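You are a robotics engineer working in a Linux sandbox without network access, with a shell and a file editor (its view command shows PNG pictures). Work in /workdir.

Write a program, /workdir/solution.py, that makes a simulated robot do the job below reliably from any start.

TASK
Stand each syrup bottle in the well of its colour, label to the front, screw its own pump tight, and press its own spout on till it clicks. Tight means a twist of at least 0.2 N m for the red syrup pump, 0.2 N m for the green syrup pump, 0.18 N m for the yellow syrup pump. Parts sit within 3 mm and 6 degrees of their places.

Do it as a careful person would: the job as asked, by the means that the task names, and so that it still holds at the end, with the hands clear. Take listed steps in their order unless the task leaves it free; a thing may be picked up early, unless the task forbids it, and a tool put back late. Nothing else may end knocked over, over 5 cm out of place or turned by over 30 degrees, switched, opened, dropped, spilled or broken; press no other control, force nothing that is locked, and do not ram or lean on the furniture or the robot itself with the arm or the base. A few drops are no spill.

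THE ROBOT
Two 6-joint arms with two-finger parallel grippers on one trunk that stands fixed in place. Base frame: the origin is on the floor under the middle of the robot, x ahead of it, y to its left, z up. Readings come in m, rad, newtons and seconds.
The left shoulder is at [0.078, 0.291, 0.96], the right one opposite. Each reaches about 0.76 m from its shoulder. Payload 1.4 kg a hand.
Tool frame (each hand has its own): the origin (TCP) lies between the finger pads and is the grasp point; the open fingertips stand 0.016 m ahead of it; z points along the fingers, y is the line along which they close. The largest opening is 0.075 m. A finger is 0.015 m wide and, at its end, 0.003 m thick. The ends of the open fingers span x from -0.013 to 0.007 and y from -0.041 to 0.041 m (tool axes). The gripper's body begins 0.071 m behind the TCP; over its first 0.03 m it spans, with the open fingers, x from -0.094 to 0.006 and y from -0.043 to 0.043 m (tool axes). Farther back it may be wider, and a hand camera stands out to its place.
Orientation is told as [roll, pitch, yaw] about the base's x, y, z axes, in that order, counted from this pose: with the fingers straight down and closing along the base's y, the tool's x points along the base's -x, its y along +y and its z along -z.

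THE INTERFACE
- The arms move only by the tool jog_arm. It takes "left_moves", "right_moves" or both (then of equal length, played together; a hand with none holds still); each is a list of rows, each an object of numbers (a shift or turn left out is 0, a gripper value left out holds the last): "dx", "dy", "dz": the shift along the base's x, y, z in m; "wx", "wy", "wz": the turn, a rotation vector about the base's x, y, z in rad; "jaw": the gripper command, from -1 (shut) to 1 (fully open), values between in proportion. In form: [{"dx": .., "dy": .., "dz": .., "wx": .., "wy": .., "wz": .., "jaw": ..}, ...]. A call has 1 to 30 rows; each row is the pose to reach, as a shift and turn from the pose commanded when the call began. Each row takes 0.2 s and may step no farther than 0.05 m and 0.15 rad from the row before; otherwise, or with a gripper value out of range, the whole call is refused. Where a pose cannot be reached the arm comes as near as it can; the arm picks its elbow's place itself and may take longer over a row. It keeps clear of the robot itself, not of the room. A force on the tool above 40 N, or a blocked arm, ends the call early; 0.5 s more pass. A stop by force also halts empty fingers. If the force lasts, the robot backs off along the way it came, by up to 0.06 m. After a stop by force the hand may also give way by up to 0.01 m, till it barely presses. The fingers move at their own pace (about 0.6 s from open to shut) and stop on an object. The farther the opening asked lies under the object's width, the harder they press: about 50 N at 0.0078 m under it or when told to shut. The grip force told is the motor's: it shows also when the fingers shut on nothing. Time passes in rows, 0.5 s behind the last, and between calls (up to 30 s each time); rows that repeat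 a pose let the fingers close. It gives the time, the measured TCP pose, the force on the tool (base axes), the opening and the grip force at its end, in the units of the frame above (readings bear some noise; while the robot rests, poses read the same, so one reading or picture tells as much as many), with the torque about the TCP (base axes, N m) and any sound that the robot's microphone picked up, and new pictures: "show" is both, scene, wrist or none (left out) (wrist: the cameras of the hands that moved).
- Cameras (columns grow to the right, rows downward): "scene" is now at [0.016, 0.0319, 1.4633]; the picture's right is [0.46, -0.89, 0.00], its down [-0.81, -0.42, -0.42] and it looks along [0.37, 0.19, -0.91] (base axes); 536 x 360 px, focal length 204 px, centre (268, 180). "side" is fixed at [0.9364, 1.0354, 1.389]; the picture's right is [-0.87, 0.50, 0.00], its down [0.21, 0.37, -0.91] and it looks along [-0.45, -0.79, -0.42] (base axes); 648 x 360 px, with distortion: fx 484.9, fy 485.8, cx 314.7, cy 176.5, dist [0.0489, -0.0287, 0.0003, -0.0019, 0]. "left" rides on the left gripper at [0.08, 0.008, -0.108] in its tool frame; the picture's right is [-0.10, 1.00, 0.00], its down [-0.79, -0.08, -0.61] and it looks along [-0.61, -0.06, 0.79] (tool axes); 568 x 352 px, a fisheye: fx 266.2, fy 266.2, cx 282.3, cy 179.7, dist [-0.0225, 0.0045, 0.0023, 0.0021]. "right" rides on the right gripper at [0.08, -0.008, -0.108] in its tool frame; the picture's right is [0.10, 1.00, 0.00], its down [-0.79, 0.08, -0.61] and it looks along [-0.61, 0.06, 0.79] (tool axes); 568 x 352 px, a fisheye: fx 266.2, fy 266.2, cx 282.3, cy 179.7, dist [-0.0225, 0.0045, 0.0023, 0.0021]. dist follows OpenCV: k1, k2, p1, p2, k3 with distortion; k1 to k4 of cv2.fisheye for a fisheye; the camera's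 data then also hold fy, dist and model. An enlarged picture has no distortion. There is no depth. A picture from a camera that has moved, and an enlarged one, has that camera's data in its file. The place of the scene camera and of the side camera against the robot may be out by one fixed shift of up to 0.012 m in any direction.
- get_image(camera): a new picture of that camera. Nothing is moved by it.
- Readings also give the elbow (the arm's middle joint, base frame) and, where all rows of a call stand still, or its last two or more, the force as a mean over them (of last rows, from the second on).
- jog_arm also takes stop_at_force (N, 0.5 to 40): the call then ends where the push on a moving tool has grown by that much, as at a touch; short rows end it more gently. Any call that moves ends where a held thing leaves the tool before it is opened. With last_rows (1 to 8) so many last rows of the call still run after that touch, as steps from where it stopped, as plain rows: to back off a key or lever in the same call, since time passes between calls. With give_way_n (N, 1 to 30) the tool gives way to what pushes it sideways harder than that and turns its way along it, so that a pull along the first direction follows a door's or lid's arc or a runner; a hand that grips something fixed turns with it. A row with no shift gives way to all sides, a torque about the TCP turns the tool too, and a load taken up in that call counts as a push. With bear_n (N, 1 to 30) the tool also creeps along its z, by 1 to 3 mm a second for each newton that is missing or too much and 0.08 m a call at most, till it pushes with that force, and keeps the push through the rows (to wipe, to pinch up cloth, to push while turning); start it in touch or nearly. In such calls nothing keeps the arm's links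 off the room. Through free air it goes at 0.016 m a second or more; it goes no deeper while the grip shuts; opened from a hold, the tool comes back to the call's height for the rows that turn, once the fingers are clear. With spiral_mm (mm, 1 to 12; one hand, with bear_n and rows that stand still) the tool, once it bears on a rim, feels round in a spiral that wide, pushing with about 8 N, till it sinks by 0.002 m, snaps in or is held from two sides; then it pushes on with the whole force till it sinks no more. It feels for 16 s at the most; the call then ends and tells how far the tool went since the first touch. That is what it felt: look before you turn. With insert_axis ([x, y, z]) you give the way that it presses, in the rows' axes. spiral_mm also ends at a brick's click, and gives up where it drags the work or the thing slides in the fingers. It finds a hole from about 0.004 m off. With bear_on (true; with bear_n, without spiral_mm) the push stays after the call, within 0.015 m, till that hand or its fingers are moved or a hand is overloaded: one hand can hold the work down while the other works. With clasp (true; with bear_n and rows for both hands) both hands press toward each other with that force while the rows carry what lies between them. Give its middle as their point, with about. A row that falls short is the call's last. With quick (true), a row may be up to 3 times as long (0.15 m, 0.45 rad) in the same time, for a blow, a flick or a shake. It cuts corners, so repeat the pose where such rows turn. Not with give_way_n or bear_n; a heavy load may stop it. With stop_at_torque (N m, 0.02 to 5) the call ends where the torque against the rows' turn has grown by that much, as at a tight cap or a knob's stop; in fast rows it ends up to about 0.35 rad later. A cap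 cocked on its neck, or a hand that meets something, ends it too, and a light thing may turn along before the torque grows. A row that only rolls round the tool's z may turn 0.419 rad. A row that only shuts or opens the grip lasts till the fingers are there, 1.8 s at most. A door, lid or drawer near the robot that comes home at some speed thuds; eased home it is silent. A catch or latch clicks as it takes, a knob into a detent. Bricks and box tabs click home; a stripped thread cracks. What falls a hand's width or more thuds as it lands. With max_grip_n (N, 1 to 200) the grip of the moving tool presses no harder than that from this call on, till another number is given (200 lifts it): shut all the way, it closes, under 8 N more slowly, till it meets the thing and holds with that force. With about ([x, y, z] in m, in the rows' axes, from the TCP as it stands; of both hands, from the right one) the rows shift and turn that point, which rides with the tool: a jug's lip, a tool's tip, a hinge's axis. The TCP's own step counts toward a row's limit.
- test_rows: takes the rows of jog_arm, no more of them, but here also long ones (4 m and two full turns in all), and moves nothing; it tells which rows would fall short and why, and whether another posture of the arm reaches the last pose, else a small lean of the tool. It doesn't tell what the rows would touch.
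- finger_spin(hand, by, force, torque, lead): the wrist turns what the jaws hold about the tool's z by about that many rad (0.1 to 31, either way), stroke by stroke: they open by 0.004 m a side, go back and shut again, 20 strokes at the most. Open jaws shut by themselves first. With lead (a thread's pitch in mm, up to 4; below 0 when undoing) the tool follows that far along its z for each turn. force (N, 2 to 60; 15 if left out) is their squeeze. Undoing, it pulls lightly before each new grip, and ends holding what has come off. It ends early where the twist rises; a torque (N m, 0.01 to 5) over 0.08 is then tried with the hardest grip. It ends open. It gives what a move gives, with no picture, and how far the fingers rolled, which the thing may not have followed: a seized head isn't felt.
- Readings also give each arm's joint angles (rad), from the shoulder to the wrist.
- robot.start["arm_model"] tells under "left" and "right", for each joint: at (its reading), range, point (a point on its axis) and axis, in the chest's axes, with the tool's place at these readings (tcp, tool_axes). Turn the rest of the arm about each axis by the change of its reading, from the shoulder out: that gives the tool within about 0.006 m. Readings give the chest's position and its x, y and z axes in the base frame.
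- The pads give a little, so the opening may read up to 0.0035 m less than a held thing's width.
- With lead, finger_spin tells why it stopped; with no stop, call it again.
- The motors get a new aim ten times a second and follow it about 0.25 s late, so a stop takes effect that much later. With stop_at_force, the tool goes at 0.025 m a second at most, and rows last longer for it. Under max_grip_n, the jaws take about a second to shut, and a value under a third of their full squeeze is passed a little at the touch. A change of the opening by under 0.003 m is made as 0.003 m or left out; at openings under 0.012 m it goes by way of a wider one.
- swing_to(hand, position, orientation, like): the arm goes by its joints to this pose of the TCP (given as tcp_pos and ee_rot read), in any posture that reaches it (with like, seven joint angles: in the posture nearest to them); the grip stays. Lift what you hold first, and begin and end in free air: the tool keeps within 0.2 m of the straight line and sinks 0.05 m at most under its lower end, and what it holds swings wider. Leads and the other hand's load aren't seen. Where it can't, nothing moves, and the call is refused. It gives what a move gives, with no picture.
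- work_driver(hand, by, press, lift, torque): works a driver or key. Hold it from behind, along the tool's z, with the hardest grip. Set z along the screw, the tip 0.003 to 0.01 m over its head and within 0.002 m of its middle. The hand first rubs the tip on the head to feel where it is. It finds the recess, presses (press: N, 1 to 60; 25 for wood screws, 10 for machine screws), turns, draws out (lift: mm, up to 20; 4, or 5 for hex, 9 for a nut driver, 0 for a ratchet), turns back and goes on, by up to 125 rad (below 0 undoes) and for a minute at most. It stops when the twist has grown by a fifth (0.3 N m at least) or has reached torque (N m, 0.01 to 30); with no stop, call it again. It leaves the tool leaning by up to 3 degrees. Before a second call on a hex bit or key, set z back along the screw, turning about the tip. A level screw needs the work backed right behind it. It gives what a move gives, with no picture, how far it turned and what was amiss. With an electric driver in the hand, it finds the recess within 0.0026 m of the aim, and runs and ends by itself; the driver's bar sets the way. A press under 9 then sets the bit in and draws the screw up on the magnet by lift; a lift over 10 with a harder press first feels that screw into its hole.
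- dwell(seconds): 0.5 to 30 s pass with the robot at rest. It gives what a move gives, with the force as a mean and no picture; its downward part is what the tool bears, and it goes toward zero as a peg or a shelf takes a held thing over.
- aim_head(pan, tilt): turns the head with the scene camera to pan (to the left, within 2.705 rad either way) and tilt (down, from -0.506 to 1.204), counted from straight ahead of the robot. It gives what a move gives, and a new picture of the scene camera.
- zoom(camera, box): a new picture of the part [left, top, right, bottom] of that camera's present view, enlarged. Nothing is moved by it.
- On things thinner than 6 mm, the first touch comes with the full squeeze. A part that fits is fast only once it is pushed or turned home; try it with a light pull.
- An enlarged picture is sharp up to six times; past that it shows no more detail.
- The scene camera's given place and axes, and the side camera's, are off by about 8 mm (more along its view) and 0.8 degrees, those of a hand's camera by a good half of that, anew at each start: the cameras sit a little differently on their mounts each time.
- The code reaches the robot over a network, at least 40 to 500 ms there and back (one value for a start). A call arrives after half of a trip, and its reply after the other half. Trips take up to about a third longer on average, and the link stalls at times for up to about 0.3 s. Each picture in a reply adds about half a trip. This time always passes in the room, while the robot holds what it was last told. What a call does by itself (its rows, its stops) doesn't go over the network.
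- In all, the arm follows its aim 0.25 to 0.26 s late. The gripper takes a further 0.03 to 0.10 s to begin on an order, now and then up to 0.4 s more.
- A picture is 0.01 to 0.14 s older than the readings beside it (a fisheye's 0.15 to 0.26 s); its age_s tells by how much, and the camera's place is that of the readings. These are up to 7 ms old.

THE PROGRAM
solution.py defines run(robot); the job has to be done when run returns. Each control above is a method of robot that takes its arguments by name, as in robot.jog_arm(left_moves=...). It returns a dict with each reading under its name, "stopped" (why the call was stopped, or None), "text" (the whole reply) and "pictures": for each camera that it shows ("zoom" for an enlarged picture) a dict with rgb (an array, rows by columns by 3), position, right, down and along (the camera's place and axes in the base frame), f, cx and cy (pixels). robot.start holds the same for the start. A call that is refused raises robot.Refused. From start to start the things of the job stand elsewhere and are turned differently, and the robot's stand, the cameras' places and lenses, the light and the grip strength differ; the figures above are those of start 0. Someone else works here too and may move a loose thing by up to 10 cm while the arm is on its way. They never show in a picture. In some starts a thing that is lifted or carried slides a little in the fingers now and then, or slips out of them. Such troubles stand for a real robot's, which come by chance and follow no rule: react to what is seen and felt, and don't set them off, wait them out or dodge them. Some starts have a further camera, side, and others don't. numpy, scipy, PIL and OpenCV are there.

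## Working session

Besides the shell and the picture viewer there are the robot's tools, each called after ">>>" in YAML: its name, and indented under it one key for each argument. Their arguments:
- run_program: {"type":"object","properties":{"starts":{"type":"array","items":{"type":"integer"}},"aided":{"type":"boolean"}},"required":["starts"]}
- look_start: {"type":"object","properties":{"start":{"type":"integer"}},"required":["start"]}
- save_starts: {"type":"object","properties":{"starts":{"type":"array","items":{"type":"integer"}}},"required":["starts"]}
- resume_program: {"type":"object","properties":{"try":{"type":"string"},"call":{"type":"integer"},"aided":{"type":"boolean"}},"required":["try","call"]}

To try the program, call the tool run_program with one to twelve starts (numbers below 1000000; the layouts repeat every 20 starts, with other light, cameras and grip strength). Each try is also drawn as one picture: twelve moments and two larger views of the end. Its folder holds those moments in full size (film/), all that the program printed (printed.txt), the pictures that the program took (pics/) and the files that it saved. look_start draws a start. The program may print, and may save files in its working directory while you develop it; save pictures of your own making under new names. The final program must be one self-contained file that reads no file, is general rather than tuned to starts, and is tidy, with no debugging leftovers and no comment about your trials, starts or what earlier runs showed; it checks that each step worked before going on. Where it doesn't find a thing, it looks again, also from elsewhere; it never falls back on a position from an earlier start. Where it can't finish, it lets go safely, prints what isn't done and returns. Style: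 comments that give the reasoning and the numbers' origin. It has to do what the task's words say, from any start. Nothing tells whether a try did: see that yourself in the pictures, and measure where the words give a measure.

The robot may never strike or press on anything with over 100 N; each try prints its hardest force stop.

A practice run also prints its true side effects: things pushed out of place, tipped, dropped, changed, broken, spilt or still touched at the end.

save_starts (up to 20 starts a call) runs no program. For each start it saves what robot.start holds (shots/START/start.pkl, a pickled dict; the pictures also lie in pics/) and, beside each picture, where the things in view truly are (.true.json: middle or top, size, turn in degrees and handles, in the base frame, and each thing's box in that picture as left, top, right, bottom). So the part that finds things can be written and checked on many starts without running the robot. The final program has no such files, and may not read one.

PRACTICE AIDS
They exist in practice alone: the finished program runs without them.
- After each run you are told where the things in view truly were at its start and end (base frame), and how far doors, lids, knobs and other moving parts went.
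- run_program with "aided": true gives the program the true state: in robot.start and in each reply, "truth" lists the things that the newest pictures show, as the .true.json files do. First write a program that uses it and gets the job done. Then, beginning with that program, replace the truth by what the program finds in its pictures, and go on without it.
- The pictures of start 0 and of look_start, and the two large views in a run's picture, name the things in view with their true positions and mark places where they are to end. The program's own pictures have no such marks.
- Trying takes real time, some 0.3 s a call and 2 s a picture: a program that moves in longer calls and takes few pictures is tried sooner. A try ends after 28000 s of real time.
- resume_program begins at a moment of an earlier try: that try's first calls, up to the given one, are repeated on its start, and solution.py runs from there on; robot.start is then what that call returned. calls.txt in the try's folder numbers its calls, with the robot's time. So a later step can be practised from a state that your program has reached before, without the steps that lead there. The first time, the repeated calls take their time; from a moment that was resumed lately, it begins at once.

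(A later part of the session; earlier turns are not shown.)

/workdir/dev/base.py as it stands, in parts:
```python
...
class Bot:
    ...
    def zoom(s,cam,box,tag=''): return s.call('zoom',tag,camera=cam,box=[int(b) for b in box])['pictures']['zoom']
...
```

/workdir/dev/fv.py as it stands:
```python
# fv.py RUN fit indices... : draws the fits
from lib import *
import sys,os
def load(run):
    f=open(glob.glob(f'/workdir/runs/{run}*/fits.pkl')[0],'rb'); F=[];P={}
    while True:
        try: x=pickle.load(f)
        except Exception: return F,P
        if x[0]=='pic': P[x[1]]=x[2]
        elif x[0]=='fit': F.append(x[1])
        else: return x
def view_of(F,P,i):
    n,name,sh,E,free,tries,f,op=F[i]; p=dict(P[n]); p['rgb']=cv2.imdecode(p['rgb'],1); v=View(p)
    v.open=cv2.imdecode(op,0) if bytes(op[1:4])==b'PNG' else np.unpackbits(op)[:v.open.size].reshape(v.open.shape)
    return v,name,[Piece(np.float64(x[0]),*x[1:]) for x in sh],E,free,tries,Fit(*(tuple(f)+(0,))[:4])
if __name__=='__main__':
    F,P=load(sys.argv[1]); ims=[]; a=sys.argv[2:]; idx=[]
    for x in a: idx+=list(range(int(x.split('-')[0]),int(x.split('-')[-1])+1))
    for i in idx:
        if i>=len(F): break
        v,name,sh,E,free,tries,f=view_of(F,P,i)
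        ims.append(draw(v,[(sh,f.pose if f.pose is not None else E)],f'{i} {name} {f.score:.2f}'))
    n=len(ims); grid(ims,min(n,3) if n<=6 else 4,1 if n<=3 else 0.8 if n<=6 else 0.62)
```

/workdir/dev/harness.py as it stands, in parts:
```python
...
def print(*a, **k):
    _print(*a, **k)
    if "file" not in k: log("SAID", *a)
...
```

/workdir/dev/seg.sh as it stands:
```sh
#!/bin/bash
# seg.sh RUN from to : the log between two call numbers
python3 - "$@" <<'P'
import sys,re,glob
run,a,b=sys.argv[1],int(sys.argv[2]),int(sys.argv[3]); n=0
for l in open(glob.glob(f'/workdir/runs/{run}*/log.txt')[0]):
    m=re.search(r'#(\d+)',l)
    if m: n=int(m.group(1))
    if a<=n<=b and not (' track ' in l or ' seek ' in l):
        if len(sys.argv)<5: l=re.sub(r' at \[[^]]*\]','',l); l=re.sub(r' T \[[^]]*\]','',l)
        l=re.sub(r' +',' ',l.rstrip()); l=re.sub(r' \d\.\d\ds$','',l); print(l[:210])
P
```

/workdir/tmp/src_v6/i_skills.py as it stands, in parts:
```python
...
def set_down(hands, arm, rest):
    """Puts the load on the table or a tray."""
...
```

View /workdir/tmp/a.png

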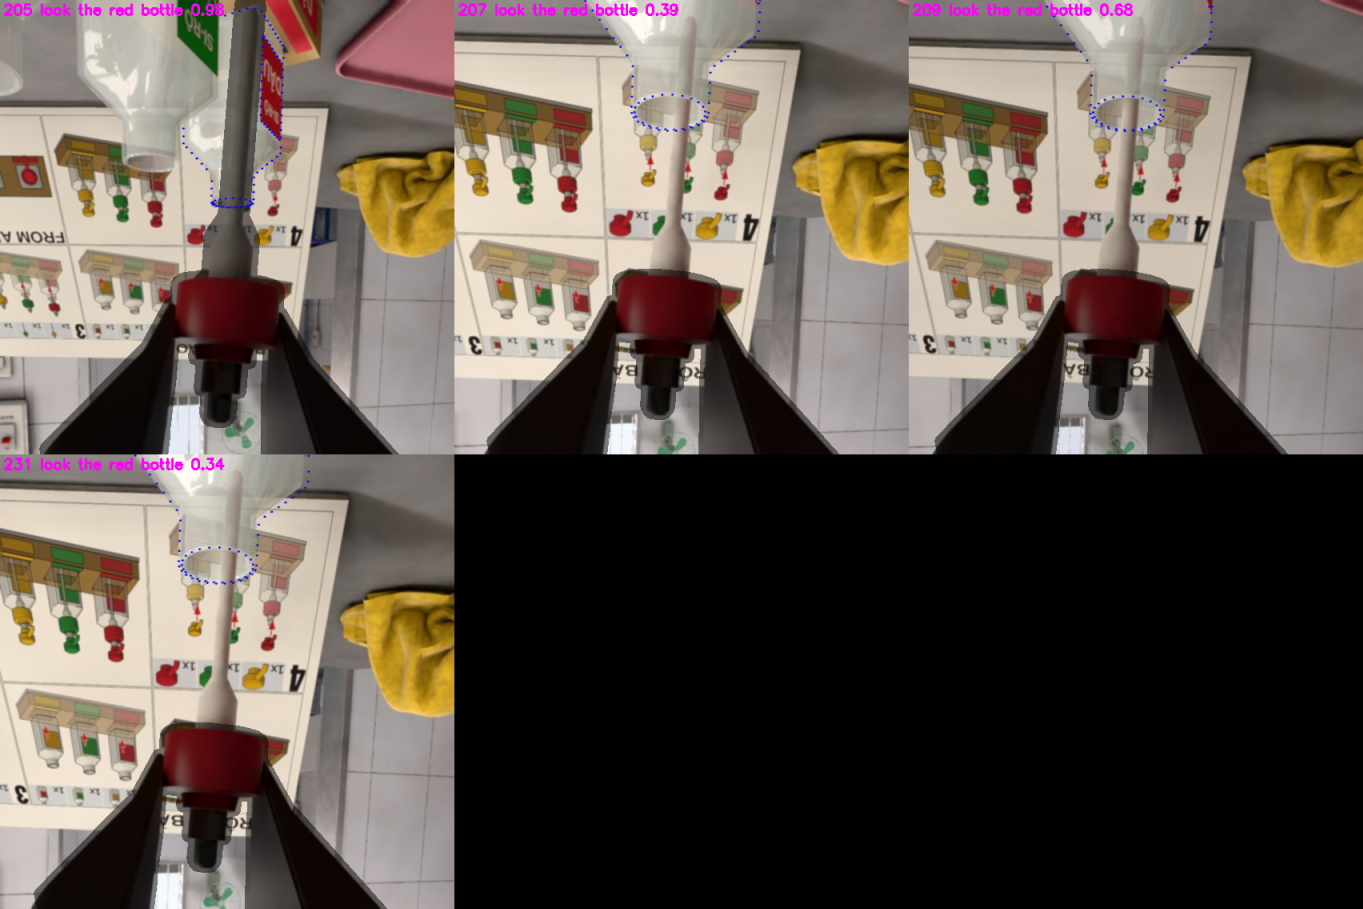

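```bash
cd /workdir/dev; ./seg.sh 045_start120 923 928 | cut -c1-150; ./seg.sh 045_start120 944 990 | grep -v check_ | cut -c1-140 | head -50; python3 - <<'P'
from fv import *
F,P=load('045_start120')
print([(i,F[i][0],F[i][1]) for i in range(len(F)) if F[i][0] in (925,958,959,961,975,976,985,986,987) and 'stand' in F[i][1]])
P
```

```text
 #923 t1962 l n11 to [-110.05 165.55 46.87] [ 2.72 -2.09 33.34] w44.5 F [0.1, 0.2, -0.5]
STEP take #923 the green spout [444.9 140.28 879.33] left az -10 tilt 30
 #924 t1969 l n19 to [ 114.64 -341.74 -58.51] [ -0.22 -12.28 -51.05] w44.5 F [-0.7, 0.0, 0.1]
 fit846 #925 first_look the stand f311 score 0.65 shown 0.97 m 0.67 d [ 1.9 -0.96 -7.75] [-0.12 -0.17 0.23]
 #926 t1974 l n11 to [ 61.78 -13.73 33.8 ] [-0.17 -0.52 0.7 ] w44.5 F [-1.9, 0.5, 0.3]
 fit847 #927 look the stand f430 score 0.62 shown 0.92 m 0.64 d [-0.21 -0.62 -0.54] [-0.42 -0.09 0. ]
 fit848 #928 look the green spout f1492 score 0.91 shown 1.00 m 0.82 d [ 0.44 3.05 -0.37] [ 0.16 0.2 -12.33]
 #944 t2028 r n23 to [-248.07 -259.73 50.18] [ -2.77 1.84 -129.93] w48.8 F [-0.6, -0.1, -0.6]
STEP take #944 the yellow spout [554.14 -97.51 734. ] left az -19 tilt 50
 #945 t2040 l n30 to [ 260.93 -572.82 -183.05] [ -4.91 -34.76 -58.59] w44.5 F [-1.5, 1.6, 0.7]
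 fit894 #946 first_look the yellow spout f824 score 1.00 shown 1.00 m 0.92 d [13.44 3.27 -4.3 ] [ 0.66 -0.92 11.54]
 #947 t2044 l n9 to [ 8.1 -11.46 -4.6 ] [ 0.74 -1.44 11.52] w44.5 F [-1.1, 1.0, 1.4]
 fit895 #948 look the yellow spout f1321 score 0.93 shown 1.00 m 0.92 d [-0.93 -1.24 0.32] [ 0.5 -0.36 0.19]
 #949 t2046 l n6 to [ 29.63 -11.08 -30.56] [1.03 0.09 1.11] w44.5 F [-0.7, 1.5, 0.5]
 fit896 #950 look the yellow spout f1128 score 0.92 shown 1.00 m 0.92 d [0.66 0.9 1.14] [-0.04 -0.01 0.1 ]
 #951 t2050 l n8 to [ 33.77 -8.93 -28.66] [0.03 0.17 0.04] {'stop_at_force': 12} w44.5 F [-2.3, 1.7, 1.3]
 fit897 #952 look the yellow spout f862 score 0.87 shown 1.00 m 0.89 d [ 1.21 -0.82 -0.23] [-0.22 -0.02 0.06]
 #953 t2052 l n5 to [ 1.03 -0.6 -1.58] [0. 0. 0.] w44.5 F [-2.2, 1.6, 0.3]
 #954 t2054 l n5 to [ 0.03 -0.96 0.58] [0. 0. 0.] w44.5 F [-2.7, 1.0, 0.1]
 #955 t2055 l n3 to [0. 0. 0.] [0. 0. 0.] {'max_grip_n': 45} w26.5 F [-2.0, 1.0, 2.8]
 #956 t2057 l n6 to [ 0.71 0.99 24.72] [ 0.06 -0.16 0.19] w26.5 F [1.2, -0.7, -1.4]
STEP onto_stem #957 the yellow spout to the yellow pump [379.97 85.78 878. ] left az -69 tilt 51
 #958 t2064 l n27 to [-235. 354.22 119.12] [ -3.19 0.91 -50.46] w26.5 F [0.1, 0.7, 0.4]
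 fit900 #959 first_look the stand f409 score 0.68 shown 0.91 m 0.68 d [ 4.49 -16.82 13.26] [-4.43 -2.21 -0.14]
 #960 t2070 l n17 to [ 43.7 -144.89 28.97] [-5.05 1.72 0.51] w26.5 F [-0.9, 0.3, 0.0]
 fit902 #961 look the stand f376 score 0.83 shown 0.48 m 0.74 d [-7.65 9.33 -2.98] [1.95 1.95 0.33]
 fit904 #962 look the yellow pump f782 score 1.00 shown 1.00 m 0.92 d [-0.7 -0.8 -0.54] [ 0.12 -0.11 -0. ]
 #963 t2076 l n17 to [ 17.34 -30.96 16.97] [ 3.12 -0.44 0.37] w26.5 F [-0.8, -0.5, 0.3]
 #964 t2078 l n8 to [ -0.73 0.95 -11.96] [-2.92 -0.76 2.23] w26.5 F [0.8, 0.1, -0.2]
 fit906 #965 look the stand f337 score 0.73 shown 0.32 m 0.74 d [-2.55 4.21 -0.49] [0.31 0.11 0.32]
 fit908 #966 look the yellow pump f622 score 1.00 shown 1.00 m 0.95 d [-0.64 -0.76 -0.41] [ 0.11 -0.12 -0. ]
OFF the yellow spout [-0.62 -3.1 26.89] [0.2 0.11 0.17] F [ 0.8 0.1 -0.2]
 #967 t2082 l n8 to [ 0.62 3.1 -7.89] [0. 0. 0.] w26.5 F [0.0, 0.6, 0.7]
 fit910 #968 look the stand f337 score 0.75 shown 0.37 m 0.75 d [-0.43 0.39 -0.28] [-0.17 -0.05 -0.06]
 fit912 #969 look the yellow pump f651 score 1.00 shown 1.00 m 0.94 d [-0.62 -0.65 -0.26] [ 0.09 -0.11 0. ]
OFF the yellow spout [ 1.1 1.63 19.83] [0.17 0.04 0.9 ] F [0. 0.6 0.7]
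 #970 t2086 l n7 to [-1.1 -1.63 -7.33] [0. 0. 0.] w26.5 F [-0.6, 0.2, 0.9]
 fit914 #971 look the stand f337 score 0.79 shown 0.39 m 0.76 d [ 0.27 -1.46 0.08] [-0.06 -0.08 -0.21]
 fit916 #972 look the yellow pump f698 score 1.00 shown 0.97 m 0.95 d [-0.54 -0.61 -0.36] [ 0.1 -0.11 0. ]
OFF the yellow spout [ 1.16 1.3 13.22] [ 0.13 -0.33 0.79] F [-0.6 0.2 0.9]
 #973 t2091 l n12 to [-1.16 -1.3 -8.22] [0. 0. 0.] w26.5 F [0.4, 0.2, 0.3]
 #974 t2095 l n14 to [ -6.85 7.34 -12.23] [2.27 2.18 0.92] w26.5 F [0.4, -0.3, 4.2]
 fit918 #975 look the stand f336 score 0.75 shown 0.43 m 0.72 d [-1.25 1.04 -0.58] [-0. 0.08 0.07]
 fit920 #976 look the yellow pump f805 score 1.00 shown 0.87 m 0.94 d [-0.64 0.69 -0.09] [-0.36 -0.18 -0. ]
OFF the yellow spout [ 0.21 -0.87 0.95] [ 0.66 -0.17 1.69] F [ 0.4 -0.3 4.2]
STEP press_home #976 the yellow spout to the yellow pump [379.97 85.78 878. ] left az -68 tilt 54
 #977 t2100 l n9 to [-1.84 3.76 -6.92] [1.09 0.34 0.77] w26.5 F [-0.6, -0.9, 5.5]
 #978 t2102 l n9 to [-3.88 3.65 -6.32] [1.08 1.23 0.48] w26.5 F [-2.3, 1.1, 11.3]
 #979 t2104 l n9 to [-3.73 3.69 -6.26] [1.11 1.17 0.46] w26.5 F [-2.0, 2.1, 15.4] {'heard': 'snap'}
 #980 t2110 l n22 to [ 12.72 -12.88 21.49] [-3.9 -3.99 -1.6 ] w26.5 F [1.6, -1.0, 0.3]
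 #981 t2111 l n3 to [0. 0. 0.] [0. 0. 0.] w44.5 F [1.0, -0.2, -0.5]
 #982 t2114 l n9 to [-27.94 63.56 55.95] [-0.89 -0.33 0.37] w44.5 F [-0.7, -1.1, -1.1]
 fit921 #983 look the stand f395 score 0.74 shown 0.74 m 0.71 d [ 1.67 -2.22 2.13] [-1.07 -0.41 -0.05]
 fit922 #984 look the yellow spout f1848 score 0.87 shown 1.00 m 0.87 d [ 0.59 -1.56 -0.16] [0.07 0.27 3.27]
SEEN the yellow spout [-0.84 -0.5 33.78] yaw 3.3
 #985 t2120 l n19 to [-124.66 339.39 49.61] [ 17.07 43.06 100.75] w44.5 F [-1.4, 0.1, -1.3]
 #989 t2130 l n19 to [183.91 -25.77 -49.13] [ -10.42 0.77 -102.27] w44.5 F [-2.0, -1.0, -0.2]
[(846, 925, 'first_look the stand'), (900, 959, 'first_look the stand'), (902, 961, 'look the stand'), (918, 975, 'look the stand'), (923, 987, 'track the stand')]
```

```bash
cd /workdir/dev; ./seg.sh 045_start120 889 923 x | grep -v "^ fit" | cut -c1-170; python3 fv.py 045_start120 750 848
```

```text
SEEN the green spout [-0.18 -0.03 35.33] yaw -0.1
SAID the green spout does not click
 #890 t1861 l n17 to [-173.53 321.36 32.72] [-0.91 25.16 89.8 ] at [218.6 498.7 986.2] w44.5 F [-1.7, -1.5, -0.8] T [-0.02, -0.03, -0.02]
 #894 t1872 r n23 to [178.11 472.32 -49.67] [ -1.16 0.93 -20.41] at [394.3 -31.8 947.2] w48.8 F [-1.7, -1.4, -0.6] T [0.0, 0.0, 0.01]
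 #897 t1879 r n19 to [-202.87 -501.38 79.66] [ 6.03 -1.34 21.6 ] at [ 190. -537. 1029.2] w48.8 F [-0.2, 1.4, -1.1] T [-0.01, 0.03, -0.03]
 #898 t1887 r n21 to [237.52 272.88 -51.37] [ 4.46 -17.24 119.5 ] at [ 431.4 -261.9 976.9] w48.8 F [-1.6, 0.3, -0.6] T [0.02, 0.03, 0.02]
 #901 t1894 r n21 to [-238.63 -272.23 50.24] [ -3.65 18.57 -118.43] at [ 191.3 -538.1 1026.2] w48.8 F [-0.9, 1.0, 0.1] T [0.0, -0.04, -0.02]
 #902 t1900 r n17 to [118.87 304.3 -49.27] [ 1.81 -9.14 58.73] at [ 307.8 -232.2 976. ] w48.8 F [-1.5, -0.6, 0.1] T [0.01, 0.01, 0.03]
 #905 t1904 r n13 to [ -93.86 -279.66 20.33] [ -7.56 3.93 -62.27] at [ 214.8 -510.4 997.4] w48.8 F [-1.2, 0.3, -0.6] T [0.02, 0.0, 0.02]
 #906 t1911 l n21 to [ 238.91 -262.12 -48.59] [ -11.31 2.72 -125.85] at [459.1 234.1 941.6] w44.5 F [-0.5, -0.4, -0.1] T [-0.01, 0.02, 0.03]
 #909 t1917 l n21 to [-235.15 216.13 104.29] [ 15.75 -9.24 124.74] at [ 222.1 450.1 1043.4] w44.5 F [0.7, -0.3, 0.0] T [0.01, -0.02, -0.02]
 #910 t1923 l n19 to [ 125. -338.21 -48.96] [ -6.04 8.63 -64.45] at [345.9 113.3 994.5] w44.5 F [-1.6, 0.9, -1.2] T [0.05, 0.01, 0.01]
 #913 t1928 l n15 to [-130.6 389.99 5.41] [ 1.22 -6.83 64.74] at [213.9 496.9 999.9] w44.5 F [0.6, -0.1, 0.6] T [-0.03, 0.03, 0.05]
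 #914 t1935 l n19 to [187.79 -21.02 -49.91] [ -8.16 4.3 -102.6 ] at [403. 479.6 950.3] w44.5 F [-1.8, -0.7, -0.6] T [0.01, 0.0, -0.07]
 #917 t1941 l n19 to [-187.01 23.9 49.81] [ 7.8 -4.38 102.55] at [217.6 504.6 999.2] w44.5 F [0.6, 0.7, 1.1] T [-0.01, -0.04, -0.04]
 #918 t1949 l n19 to [ 217.18 -287.58 -49.42] [ 3.51 -1.17 37.57] at [434.1 215. 949.6] w44.5 F [-2.1, 1.1, 0.2] T [0.02, 0.0, 0.0]
 #920 t1953 l n15 to [-218.37 287.47 50.3 ] [ -3.11 2.04 -36.63] at [213.5 502.6 996.6] w44.5 F [0.0, 0.2, -0.2] T [-0.03, 0.02, 0.03]
 #921 t1959 l n13 to [ 112.63 -166.79 -47.6 ] [ -3.01 1.21 -33.44] at [325.4 338. 954.5] w44.5 F [-0.4, 0.7, 0.0] T [0.0, 0.01, -0.04]
 #923 t1962 l n11 to [-110.05 165.55 46.87] [ 2.72 -2.09 33.34] at [ 219.8 504.6 1002.8] w44.5 F [0.1, 0.2, -0.5] T [0.04, -0.01, 0.04]
STEP take #923 the green spout [444.9 140.28 879.33] left az -10 tilt 30
```

View /workdir/tmp/a.png

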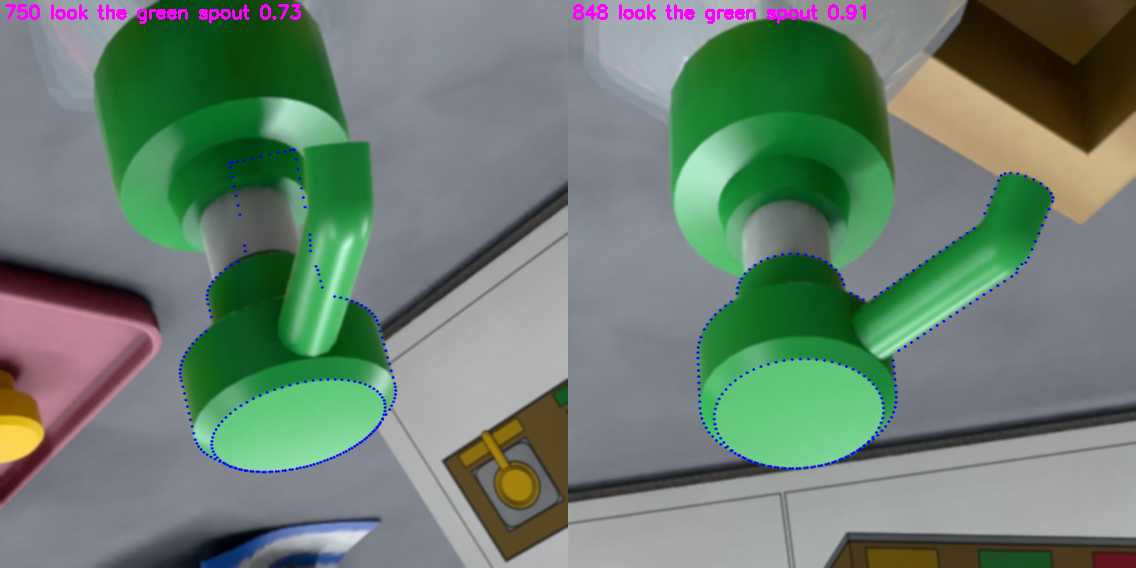

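```bash
cd /workdir; for r in runs/045*; do echo $r $(grep -m1 snap $r/log.txt | cut -c1-12); done; dev/seg.sh 045_start126 686 696 x | cut -c1-200
```

```text
runs/045_start120 #833 t1723
runs/045_start121 #749 t1826
runs/045_start122 #733 t1483
runs/045_start123 #738 t1415
runs/045_start124 #801 t1791
runs/045_start125 #835 t1750
runs/045_start126 #710 t1448
runs/045_start127 #749 t1481
runs/045_start128 #775 t1533
runs/045_start129 #766 t1594
runs/045_start130 #825 t1680
runs/045_start131 #737 t1806
 fit437 #686 look the yellow spout f753 score 0.94 shown 1.00 m 0.96 d [ 1.13 -0.13 -0.23] [-0.04 -0.01 0.13]
 #687 t1408 r n5 to [ 0.73 -0.07 -0.96] [0. 0. 0.] at [ 580.4 -128.8 789.9] w43.7 F [-1.2, 0.0, 0.4] T [0.0, 0.03, -0.04]
 #688 t1409 r n3 to [0. 0. 0.] [0. 0. 0.] {'max_grip_n': 45} at [ 581.7 -128.4 790.2] w26.5 F [-0.3, 0.2, 3.5] T [-0.01, 0.07, -0.01]
 #689 t1411 r n7 to [ 1.31 -0.63 26.6 ] [-0.02 -0.38 -0.04] at [ 583.3 -129. 811.5] w26.5 F [0.5, 0.4, -1.3] T [0.0, -0.02, 0.03]
 fit438 #690 check_ f854 score 1.00 shown 0.73 m 0.98 d [-1.33 0.04 -1.05] [ 0.49 -0.57 -0.1 ]
STEP onto_stem #690 the yellow spout to the yellow pump [486.43 -24.26 878. ] right az 25 tilt 29
 #691 t1416 r n16 to [-217.67 90.07 179.65] [-4.37 -0.73 21.3 ] at [365.3 -38.2 993.4] w26.5 F [0.9, 1.1, 1.4] T [0.04, 0.03, 0.01]
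 fit439 #692 check_ f437 score 0.62 shown 0.67 m 0.75 d [ 0.21 0.01 -0.07] [ 0.05 0.1 -0.19]
 fit440 #692 first_look the stand f437 score 0.86 shown 0.93 m 0.86 d [-0.6 17.57 8.84] [ 4.26 0.47 -0.68]
 #693 t1421 r n13 to [102.27 60.37 -16.52] [ 3.5 2.53 -0.56] at [469.7 20.9 981.1] w26.5 F [-0.8, -0.4, 0.7] T [-0.04, -0.04, -0.03]
 fit441 #694 check_ f472 score 0.92 shown 0.75 m 0.91 d [ 0.12 0.07 -0.12] [ 0.04 -0.21 0.23]
 fit442 #694 look the stand f472 score 0.79 shown 0.54 m 0.80 d [ 1.55 -4.28 -0.38] [-0.42 -0.05 0.03]
 fit443 #695 check_ f648 score 0.96 shown 0.75 m 0.95 d [-0.16 -0.05 0.08] [-0.04 0.08 -0.05]
 fit444 #695 look the yellow pump f648 score 0.99 shown 0.98 m 0.92 d [ 0.13 -0.17 0.05] [ 0.02 0.08 -0. ]
 #696 t1425 r n8 to [ 1.3 -1.81 -14.27] [-0.25 0.87 -0.05] at [468.7 17.3 965.8] w26.5 F [-1.3, -0.4, 0.6] T [-0.04, -0.02, 0.0]
```

```bash
cd /workdir; dev/seg.sh 045_start126 706 712 x | grep "#.* n" | cut -c1-200; cat > solution.py <<'P'
import numpy as np
from scipy.spatial.transform import Rotation as Ro
def run(robot):
    def tell(tag, r):
        T = {t["name"]: t for t in r.get("truth") or []}
        print(tag, r["right_force"], r["right_ft_torque"], r.get("heard") or "", [(n.split()[-1], T[n]["centre"][2], T[n]["yaw"]) for n in ("yellow pump spout", "yellow syrup pump") if n in T], "yaw %.1f" % np.degrees(r["right_ee_rot"][2]))
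    R = Ro.from_euler("xyz", robot.start["right_ee_rot"]).as_matrix() @ np.diag([-1., 1, -1])
    pad = (R @ [0.001, 0, 0.010]).tolist()
    def spin(a):
        n = int(abs(a) / 1.5) + 1
        r = robot.jog_arm(right_moves=[{"wz": np.radians(a) * min(k + 1, n) / n} for k in range(n + 3)], about=pad, show="wrist"); tell(f"spin {a}", r)
    def go(d, w):
        r = robot.jog_arm(right_moves=[dict(zip("dx dy dz wx wy wz".split(), (np.r_[np.array(d) * 1e-3, np.radians(w)] * min(k + 1, 6) / 6).tolist())) for k in range(9)], show="wrist"); tell("go", r); return r
    D, W = np.array([-4.5, -1.7, -5.5]), np.array([-0.45, 1.2, 0])
    go(-1.5 * D, -1.5 * W)
    for a in (-6, -6, 6, 6, 6, 6, -12): spin(a)
    n = -1.5
    for k in range(6):
        n += 1
        if go(D, W).get("heard"): break
    go(-(n + 1.5) * D, -(n + 1.5) * W)
    for a in (-4, -4, -4, 4, 4, 4, 4, 4, 4, -12): spin(a)
P
```

```text
 #706 t1441 r n15 to [ -8.39 -5.66 -14.83] [-1.9 2.67 0.3 ] at [470. 21.6 935.4] w26.5 F [-0.9, 0.0, 9.7] T [-0.06, 0.03, -0.01]
 #709 t1446 r n11 to [ -2.86 -0.94 -10.23] [-0.51 1.16 0.17] at [470.5 22.7 933.1] w26.5 F [-2.2, -2.3, 14.0] T [-0.05, 0.03, 0.0]
 #710 t1448 r n9 to [-4.23 -3. -7.33] [-0.97 1.3 0.14] at [470.4 23.2 930.9] w26.5 F [-2.5, -2.3, 18.1] T [-0.04, 0.05, 0.09] {'heard': 'snap'}
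 #711 t1453 r n18 to [10.54 7.3 18.42] [ 2.4 -3.29 -0.36] at [470.9 23. 934.7] w26.5 F [-3.1, -1.5, 6.0] T [-0.01, 0.01, 0.03]
 #712 t1454 r n3 to [0. 0. 0.] [0. 0. 0.] at [468.3 20.7 929.8] w43.5 F [-0.5, -0.2, 0.5] T [0.01, -0.02, 0.03]
```

>>> resume_program:
  try: "045_start126"
  call: 709
  aided: true

```text
start 126: the program ran to its end; ended at 1494 s after 21 calls; force stops 0; side effects: syrup spout yellow is still touched; picture: runs/047_start126/film.png
truly, at the start (base frame, m): syrup stand middle [0.441, 0.068, 0.749], turned -65.0 degrees; red syrup bottle middle [0.474, 0.365, 0.794], turned -88.0 degrees; green syrup bottle middle [0.563, 0.288, 0.794], turned -88.0 degrees; yellow syrup bottle middle [0.393, 0.281, 0.794], turned -88.0 degrees; red syrup pump middle [0.574, -0.229, 0.807], turned -86.0 degrees; red pump spout middle [0.397, -0.156, 0.745], turned -86.0 degrees; green syrup pump middle [0.405, -0.239, 0.807], turned -86.0 degrees; green pump spout middle [0.482, -0.15, 0.745], turned -86.0 degrees; yellow syrup pump middle [0.49, -0.234, 0.807], turned -86.0 degrees; yellow pump spout middle [0.567, -0.145, 0.745], turned -86.0 degrees; syrup pump tray middle [0.487, -0.192, 0.781], turned -86.0 degrees; syrup bottle tray middle [0.476, 0.325, 0.735], turned -88.0 degrees
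truly, at the end (base frame, m): syrup stand middle [0.441, 0.068, 0.749], turned -65.0 degrees; red syrup bottle middle [0.405, 0.145, 0.799], turned -67.0 degrees; green syrup bottle middle [0.441, 0.068, 0.799], turned -67.0 degrees; yellow syrup bottle middle [0.478, -0.008, 0.799], turned -67.0 degrees; red syrup pump middle [0.405, 0.145, 0.818], turned -68.0 degrees; red pump spout middle [0.398, -0.156, 0.745], turned -86.0 degrees; green syrup pump middle [0.441, 0.068, 0.818], turned -38.0 degrees; green pump spout middle [0.483, -0.151, 0.745], turned -86.0 degrees; yellow syrup pump middle [0.478, -0.008, 0.819], turned -43.0 degrees; yellow pump spout middle [0.467, -0.015, 0.889], turned -58.0 degrees; syrup pump tray middle [0.488, -0.193, 0.781], turned -86.0 degrees; syrup bar leaflet middle [0.801, 0.077, 0.863], turned -78.0 degrees; syrup bottle tray middle [0.476, 0.325, 0.736], turned -88.0 degrees
go [-2.4, -2.7, 9.0] [-0.01, 0.08, 0.02]  [('spout', 0.89, -65.0), ('pump', 0.818, -50.0)] yaw 21.2
spin -6 [-1.9, -0.2, 9.0] [0.0, 0.11, 0.02]  [('spout', 0.89, -70.0), ('pump', 0.819, -50.0)] yaw 15.6
spin -6 [-2.6, -2.7, 8.1] [0.01, 0.07, 0.08]  [('spout', 0.89, -76.0), ('pump', 0.819, -50.0)] yaw 9.3
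spin 6 [-1.2, 0.1, 12.0] [-0.03, 0.08, -0.02]  [('spout', 0.89, -72.0), ('pump', 0.819, -50.0)] yaw 14.1
spin 6 [-3.4, -2.3, 9.1] [-0.03, 0.09, -0.01]  [('spout', 0.89, -66.0), ('pump', 0.819, -50.0)] yaw 20.4
spin 6 [-0.8, -1.0, 11.8] [-0.1, 0.09, -0.01]  [('spout', 0.89, -60.0), ('pump', 0.819, -50.0)] yaw 26.9
spin 6 [-0.5, -0.6, 11.2] [-0.11, 0.04, -0.01]  [('spout', 0.89, -54.0), ('pump', 0.819, -50.0)] yaw 32.6
spin -12 [-3.4, -1.8, 8.4] [-0.04, 0.07, 0.02]  [('spout', 0.89, -64.0), ('pump', 0.819, -50.0)] yaw 22.0
go [-2.1, -2.7, 11.5] [-0.07, 0.08, 0.03]  [('spout', 0.89, -64.0), ('pump', 0.819, -50.0)] yaw 21.7
go [-1.6, -0.9, 18.4] [-0.11, 0.09, 0.02] snap [('spout', 0.889, -64.0), ('pump', 0.818, -50.0)] yaw 21.5
go [-1.4, -0.9, 12.3] [-0.02, 0.09, 0.02]  [('spout', 0.889, -65.0), ('pump', 0.819, -50.0)] yaw 21.6
spin -4 [-2.4, -1.1, 9.9] [0.0, 0.1, 0.27]  [('spout', 0.889, -67.0), ('pump', 0.819, -52.0)] yaw 18.9
spin -4 [-2.4, -2.7, 8.2] [0.16, 0.06, 0.52]  [('spout', 0.89, -68.0), ('pump', 0.819, -53.0)] yaw 16.9
spin -4 [-1.4, -2.0, 8.7] [0.2, 0.2, 0.6]  [('spout', 0.889, -68.0), ('pump', 0.819, -53.0)] yaw 13.1
spin 4 [-0.7, 1.0, 10.4] [0.06, 0.32, 0.18]  [('spout', 0.889, -68.0), ('pump', 0.818, -53.0)] yaw 13.2
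spin 4 [-1.3, -0.7, 7.4] [0.05, 0.14, -0.08]  [('spout', 0.889, -65.0), ('pump', 0.818, -50.0)] yaw 16.0
spin 4 [-2.0, -1.0, 8.4] [-0.12, 0.0, -0.18]  [('spout', 0.889, -62.0), ('pump', 0.818, -47.0)] yaw 19.6
spin 4 [-2.1, -0.5, 7.2] [-0.13, -0.06, -0.36]  [('spout', 0.889, -59.0), ('pump', 0.818, -44.0)] yaw 22.6
spin 4 [-1.4, 1.3, 10.3] [-0.26, -0.08, -0.36]  [('spout', 0.889, -55.0), ('pump', 0.819, -40.0)] yaw 27.3
spin 4 [-1.0, -0.2, 11.1] [-0.29, -0.08, -0.32]  [('spout', 0.889, -50.0), ('pump', 0.819, -36.0)] yaw 31.8
spin -12 [-1.6, -1.6, 11.8] [-0.09, 0.12, 0.31]  [('spout', 0.889, -58.0), ('pump', 0.819, -43.0)] yaw 23.5
```

```bash
cd /workdir; cat > solution.py <<'P'
import numpy as np, time
def run(robot):
    def tell(tag, r, words):
        T = {t["name"]: t for t in r.get("truth") or []}
        print(tag, r.get("time_s"), r.get("left_tcp_pos"), r.get("left_force"), r.get("heard") or "", [(n, T[n]["centre"], T[n]["tilt"]) for n in words if n in T])
    print([k for k in robot.start if "left" not in k and "right" not in k], robot.start["text"][:200])
    r = robot.zoom(camera="left", box=[114, 0, 454, 352])
    T = {t["name"]: t for t in r.get("truth") or []}
    if "red pump spout" in T and T["red pump spout"]["centre"][2] > 0.85:
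        tell("zoom", r, ["red pump spout"]); time.sleep(1.0)
        r = robot.zoom(camera="left", box=[114, 0, 454, 352]); tell("zoom", r, ["red pump spout"])
        d = np.r_[np.array([4.45, -3.31, 23.53]) * 1e-3, np.radians([-0.39, -1.08, 0.09])]
        r = robot.jog_arm(left_moves=[dict(zip("dx dy dz wx wy wz".split(), (d * min(k + 1, 9) / 9).tolist())) for k in range(12)], show="wrist"); tell("up", r, ["red pump spout", "red syrup bottle"])
    else:
        for k in range(8):
            r = robot.jog_arm(left_moves=[{"dy": 0.0018, "dz": -0.005}], show="wrist"); tell("down", r, ["green pump spout"])
P
```

```text
(no output)
```

>>> resume_program:
  try: "045_start120"
  call: 787
  aided: true

```text
start 120: the program ran to its end; ended at 1583 s after 3 calls; force stops 0; side effects: syrup spout red is still touched; picture: runs/048_start120/film.png
truly, at the start (base frame, m): syrup stand middle [0.437, 0.131, 0.749], turned -140.0 degrees; red syrup bottle middle [0.436, 0.424, 0.794], turned -83.0 degrees; green syrup bottle middle [0.531, 0.356, 0.794], turned -83.0 degrees; yellow syrup bottle middle [0.363, 0.334, 0.794], turned -83.0 degrees; red syrup pump middle [0.532, -0.193, 0.807], turned -90.0 degrees; red pump spout middle [0.36, -0.108, 0.745], turned -90.0 degrees; green syrup pump middle [0.362, -0.192, 0.807], turned -90.0 degrees; green pump spout middle [0.473, -0.108, 0.745], turned 173.0 degrees; yellow syrup pump middle [0.447, -0.192, 0.807], turned -90.0 degrees; yellow pump spout middle [0.53, -0.109, 0.745], turned -90.0 degrees; syrup bottle tray middle [0.442, 0.384, 0.735], turned -83.0 degrees; syrup pump tray middle [0.448, -0.15, 0.781], turned -90.0 degrees
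truly, at the end (base frame, m): syrup stand middle [0.437, 0.131, 0.749], turned -140.0 degrees; red syrup bottle middle [0.503, 0.186, 0.813], turned -140.0 degrees; green syrup bottle middle [0.437, 0.131, 0.799], turned -142.0 degrees; yellow syrup bottle middle [0.372, 0.076, 0.799], turned -143.0 degrees; red syrup pump middle [0.503, 0.186, 0.833], turned -37.0 degrees; red pump spout middle [0.495, 0.197, 0.903], turned -140.0 degrees; green syrup pump middle [0.437, 0.131, 0.818], turned -52.0 degrees; green pump spout middle [0.474, -0.108, 0.745], turned 174.0 degrees; yellow syrup pump middle [0.372, 0.076, 0.818], turned -53.0 degrees; yellow pump spout middle [0.531, -0.109, 0.745], turned -90.0 degrees; syrup bottle tray middle [0.442, 0.384, 0.736], turned -83.0 degrees; syrup bar leaflet middle [0.774, 0.134, 0.863], turned -95.0 degrees; syrup pump tray middle [0.449, -0.15, 0.782], turned -90.0 degrees; small yellow t-shirt middle [0.737, 0.498, 0.764], its own corners (two of the hem, then the upper outer ends) [[0.667, 0.498, 0.732], [0.724, 0.498, 0.731], [0.765, 0.405, 0.731], [0.677, 0.58, 0.735]], the middle of its top edge [0.828, 0.492, 0.732], 21% lying open
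['stopped', 'text', 'time_s', 'chest position', 'chest axes', 'head pan, tilt', 'heard', '2.77 times; it has an f, cx and cy of its own', 'truth', 'pictures', 'arm_model'] 2.77 times; it has an f, cx and cy of its own
zoom None None None  [('red pump spout', [0.495, 0.198, 0.889], 1)]
zoom None None None  [('red pump spout', [0.495, 0.198, 0.889], 1)]
up 1583.0 [0.5055, 0.1886, 0.9131] [3.5, -1.7, -1.1]  [('red pump spout', [0.495, 0.197, 0.903], 1), ('red syrup bottle', [0.503, 0.186, 0.813], 1)]
```

>>> resume_program:
  try: "045_start131"
  call: 777
  aided: true

```text
start 131: the program ran to its end; ended at 1929 s after 9 calls; force stops 0; side effects: none; picture: runs/049_start131/film.png
truly, at the start (base frame, m): syrup stand middle [0.388, 0.147, 0.749], turned 0.0 degrees; red syrup bottle middle [0.446, 0.401, 0.794], turned -86.0 degrees; green syrup bottle middle [0.537, 0.328, 0.794], turned -86.0 degrees; yellow syrup bottle middle [0.368, 0.315, 0.794], turned -86.0 degrees; red syrup pump middle [0.529, -0.186, 0.807], turned -93.0 degrees; red pump spout middle [0.36, -0.094, 0.745], turned -93.0 degrees; green syrup pump middle [0.359, -0.178, 0.807], turned -93.0 degrees; green pump spout middle [0.446, -0.095, 0.745], turned 149.0 degrees; yellow syrup pump middle [0.444, -0.182, 0.807], turned -93.0 degrees; yellow pump spout middle [0.53, -0.102, 0.745], turned -93.0 degrees; syrup bottle tray middle [0.449, 0.361, 0.735], turned -86.0 degrees; syrup pump tray middle [0.446, -0.14, 0.781], turned -93.0 degrees
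truly, at the end (base frame, m): syrup stand middle [0.388, 0.147, 0.749], turned 0.0 degrees; red syrup bottle middle [0.303, 0.147, 0.799], turned -2.0 degrees; green syrup bottle middle [0.388, 0.147, 0.799], turned -2.0 degrees; yellow syrup bottle middle [0.472, 0.147, 0.799], turned -2.0 degrees; red syrup pump middle [0.303, 0.147, 0.818], turned -32.0 degrees; red pump spout middle [0.362, -0.094, 0.745], turned -93.0 degrees; green syrup pump middle [0.388, 0.147, 0.818], turned -47.0 degrees; green pump spout middle [0.421, 0.372, 0.744], turned -122.0 degrees; yellow syrup pump middle [0.472, 0.147, 0.818], turned 0.0 degrees; yellow pump spout middle [0.472, 0.133, 0.889], turned -1.0 degrees; syrup bottle tray middle [0.449, 0.361, 0.736], turned -86.0 degrees; small yellow t-shirt middle [0.737, 0.498, 0.764], its own corners (two of the hem, then the upper outer ends) [[0.667, 0.498, 0.732], [0.724, 0.498, 0.731], [0.765, 0.405, 0.731], [0.677, 0.58, 0.735]], the middle of its top edge [0.828, 0.492, 0.732], 21% lying open; syrup bar leaflet middle [0.786, 0.123, 0.863], turned -84.0 degrees
['stopped', 'text', 'time_s', 'chest position', 'chest axes', 'head pan, tilt', '4.85 times; it has an f, cx and cy of its own', 'truth', 'pictures', 'arm_model'] 4.85 times; it has an f, cx and cy of its own
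down 1919.5 [0.5066, 0.3482, 0.8415] [-0.7, 0.8, -0.2]  [('green pump spout', [0.503, 0.391, 0.745], 0)]
down 1920.9 [0.5074, 0.3496, 0.8372] [-0.1, -0.4, 0.1]  [('green pump spout', [0.503, 0.391, 0.745], 0)]
down 1922.2 [0.508, 0.3508, 0.8317] [-0.2, 0.5, 0.0]  [('green pump spout', [0.503, 0.391, 0.745], 0)]
down 1923.5 [0.5071, 0.3526, 0.826] [0.2, -0.6, 0.6]  [('green pump spout', [0.503, 0.391, 0.745], 0)]
down 1924.9 [0.5078, 0.3545, 0.8208] [0.6, -0.8, 0.9]  [('green pump spout', [0.421, 0.372, 0.744], 90)]
down 1926.2 [0.5076, 0.3568, 0.8167] [-0.2, 0.2, -0.3]  [('green pump spout', [0.421, 0.372, 0.744], 90)]
down 1927.7 [0.5069, 0.3588, 0.8111] [-0.1, -1.2, 0.6]  [('green pump spout', [0.421, 0.372, 0.744], 90)]
down 1929.1 [0.5076, 0.3603, 0.8065] [-0.8, 0.5, 0.0]  [('green pump spout', [0.421, 0.372, 0.744], 90)]
```

```bash
cd /workdir; for r in 034_start40 037_start58 039_start118; do echo $r; grep -E "STEP (take|set_down).*green spout|SAID.*spout" runs/$r/log.txt | cut -c1-120 | head -9; done; echo; for f in runs/03[4-9]*/log.txt runs/045*/log.txt; do n=$(grep -c "STEP set_down.*spout" $f); [ $n -gt 0 ] && echo $f $n $(grep -E "STEP (take|set_down).*spout" $f | grep -A1 set_down | grep -oE "(green|red|yellow)|\[[^]]*\]" | tr '\n' ' '); done
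```

```text
034_start40
STEP take #778 the green spout [ 477.13 -123.15  734.  ] left az -96 tilt 41
SAID the green spout is not where it was
STEP take #784 the green spout [ 477.11 -123.16  734.  ] left az -76 tilt 40
SAID the green spout is not where it was
STEP take #855 the green spout [ 477.11 -123.07  734.  ] left az -97 tilt 41
SAID the green spout is not where it was
STEP take #861 the green spout [ 477.14 -123.09  734.  ] right az -77 tilt 30
SAID the green spout is not where it was
STEP take #867 the green spout [ 477.12 -123.04  734.  ] right az -57 tilt 30
037_start58
STEP take #842 the green spout [ 510.03 -125.03  734.  ] right az -2 tilt 30
STEP set_down #854 the green spout to None [370.   0. 730.] right az -30 tilt 30
STEP take #899 the green spout [371.11  -1.77 730.  ] left az 10 tilt 30
SAID the green spout is not where it was
STEP take #945 the green spout [302.03  44.11 734.  ] left az 15 tilt 40
SAID the green spout is not where it was
STEP take #1116 the green spout [302.11  44.   734.  ] right az 119 tilt 40
SAID the green spout is not where it was
STEP take #1144 the green spout [307.18  50.9  734.  ] left az 18 tilt 30
039_start118
STEP take #772 the green spout [ 532.   -132.19  734.  ] right az -2 tilt 30
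STEP set_down #783 the green spout to None [395.   0. 730.] right az -31 tilt 30
STEP take #794 the green spout [391.64  -1.17 730.  ] left az 10 tilt 30
SAID the green spout is not where it was
STEP take #806 the green spout [337.95  51.47 734.  ] left az 1 tilt 40
SAID the green spout is not where it was
SAID the yellow spout is not where it was
SAID the yellow spout is not where it was
STEP take #850 the green spout [337.92  51.45 734.  ] right az 121 tilt 40

runs/034_start40/log.txt 1 yellow [470. 0. 730.] yellow [473.81 0.23 730. ]
runs/034_start54/log.txt 1 green [370. 125. 730.] green [369.03 125.38 730. ]
runs/034_start59/log.txt 2 green [370. 125. 730.] green [377.85 124.16 730. ] yellow [370. 125. 730.] yellow [376.44 121.68 730. ]
runs/035_start63/log.txt 2 green [395. 100. 730.] green [395.28 99.05 730. ] yellow [395. 100. 730.] yellow [397.94 99.34 730. ]
runs/035_start65/log.txt 2 red [495. 250. 734.] yellow [ 637.81 -142.05 734. ] yellow [395. 125. 730.] yellow [401.54 128.07 730. ]
runs/035_start67/log.txt 1 green [370. 50. 730.] green [369.23 46.24 730. ]
runs/035_start68/log.txt 1 yellow [345. 150. 730.] yellow [353.09 149.52 730. ]
runs/035_start74/log.txt 1 green [370. 125. 730.] green [375.39 128.33 730. ]
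runs/035_start77/log.txt 1 yellow [370. 175. 730.] yellow [370.04 183.26 730. ]
runs/036_start65/log.txt 2 green [395. 75. 730.] green [400.57 72.92 730. ] yellow [395. 125. 730.] yellow [402.7 131.17 730. ]
runs/037_start41/log.txt 1 yellow [445. 400. 734.] yellow [449.89 393.05 734. ]
runs/037_start47/log.txt 1 green [370. 25. 730.] green [368.55 24.69 730. ]
runs/037_start55/log.txt 1 yellow [345. 175. 730.] yellow [352.87 166.51 730. ]
runs/037_start57/log.txt 1 yellow [345. 150. 730.] yellow [341.75 153.08 730. ]
runs/037_start58/log.txt 4 green [370. 0. 730.] green [371.11 -1.77 730. ] yellow [395. 0. 730.] yellow [396.61 -2.89 730. ] green [470. 325. 734.] green [445. 325. 734.] green [440.89 319.78 734. ]
runs/037_start79/log.txt 1 yellow [370. 125. 730.] yellow [376.43 124.25 730. ]
runs/039_start101/log.txt 1 yellow [420. 425. 734.] yellow [419.14 427.4 734. ]
runs/039_start103/log.txt 2 green [370. 100. 730.] green [374.25 99.67 730. ] yellow [370. 100. 730.] yellow [375. 103.52 730. ]
runs/039_start105/log.txt 8 red [545. 300. 734.] red [545. 300. 734.] red [545. 300. 734.] red [545. 300. 734.] red [545. 300. 734.] red [545. 300. 734.] green [ 556.59 -159.56 734. ] green [420. 75. 730.] green [424.17 70.51 730. ] yellow [420. 125. 730.] yellow [423.59 125.67 730. ]
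runs/039_start107/log.txt 1 green [370. 25. 730.] green [371.15 24.13 730. ]
runs/039_start108/log.txt 1 yellow [345. 125. 730.] yellow [348.25 127.09 730. ]
runs/039_start115/log.txt 1 yellow [320. 150. 730.] yellow [328.38 136.53 730. ]
runs/039_start117/log.txt 1 yellow [370. 175. 730.] yellow [367. 183.9 730. ]
runs/039_start118/log.txt 3 red [395. 0. 730.] red [392.59 -2.67 730. ] green [395. 0. 730.] green [391.64 -1.17 730. ] yellow [395. 0. 730.] yellow [393.05 -2.46 730. ]
runs/039_start119/log.txt 2 green [395. 100. 730.] green [397.49 100.25 730. ] yellow [395. 125. 730.] yellow [397.7 124.26 730. ]
runs/045_start121/log.txt 2 green [445. 400. 734.] green [447.26 389.13 734. ] yellow [445. 400. 734.] yellow [449.94 390.71 734. ]
runs/045_start123/log.txt 2 green [395. 75. 730.] green [395.42 73.56 730. ] yellow [395. 100. 730.] yellow [399.3 100.75 730. ]
runs/045_start125/log.txt 2 green [395. 100. 730.] green [400.07 98.18 730. ] yellow [395. 125. 730.] yellow [401.96 127.03 730. ]
runs/045_start127/log.txt 2 green [445. 375. 734.] green [445. 375. 734.] green [435.15 352.36 734. ]
runs/045_start128/log.txt 1 yellow [370. 150. 730.] yellow [372.97 150.97 730. ]
runs/045_start131/log.txt 1 green [520. 375. 734.] green [515.9 365.87 734. ]
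```

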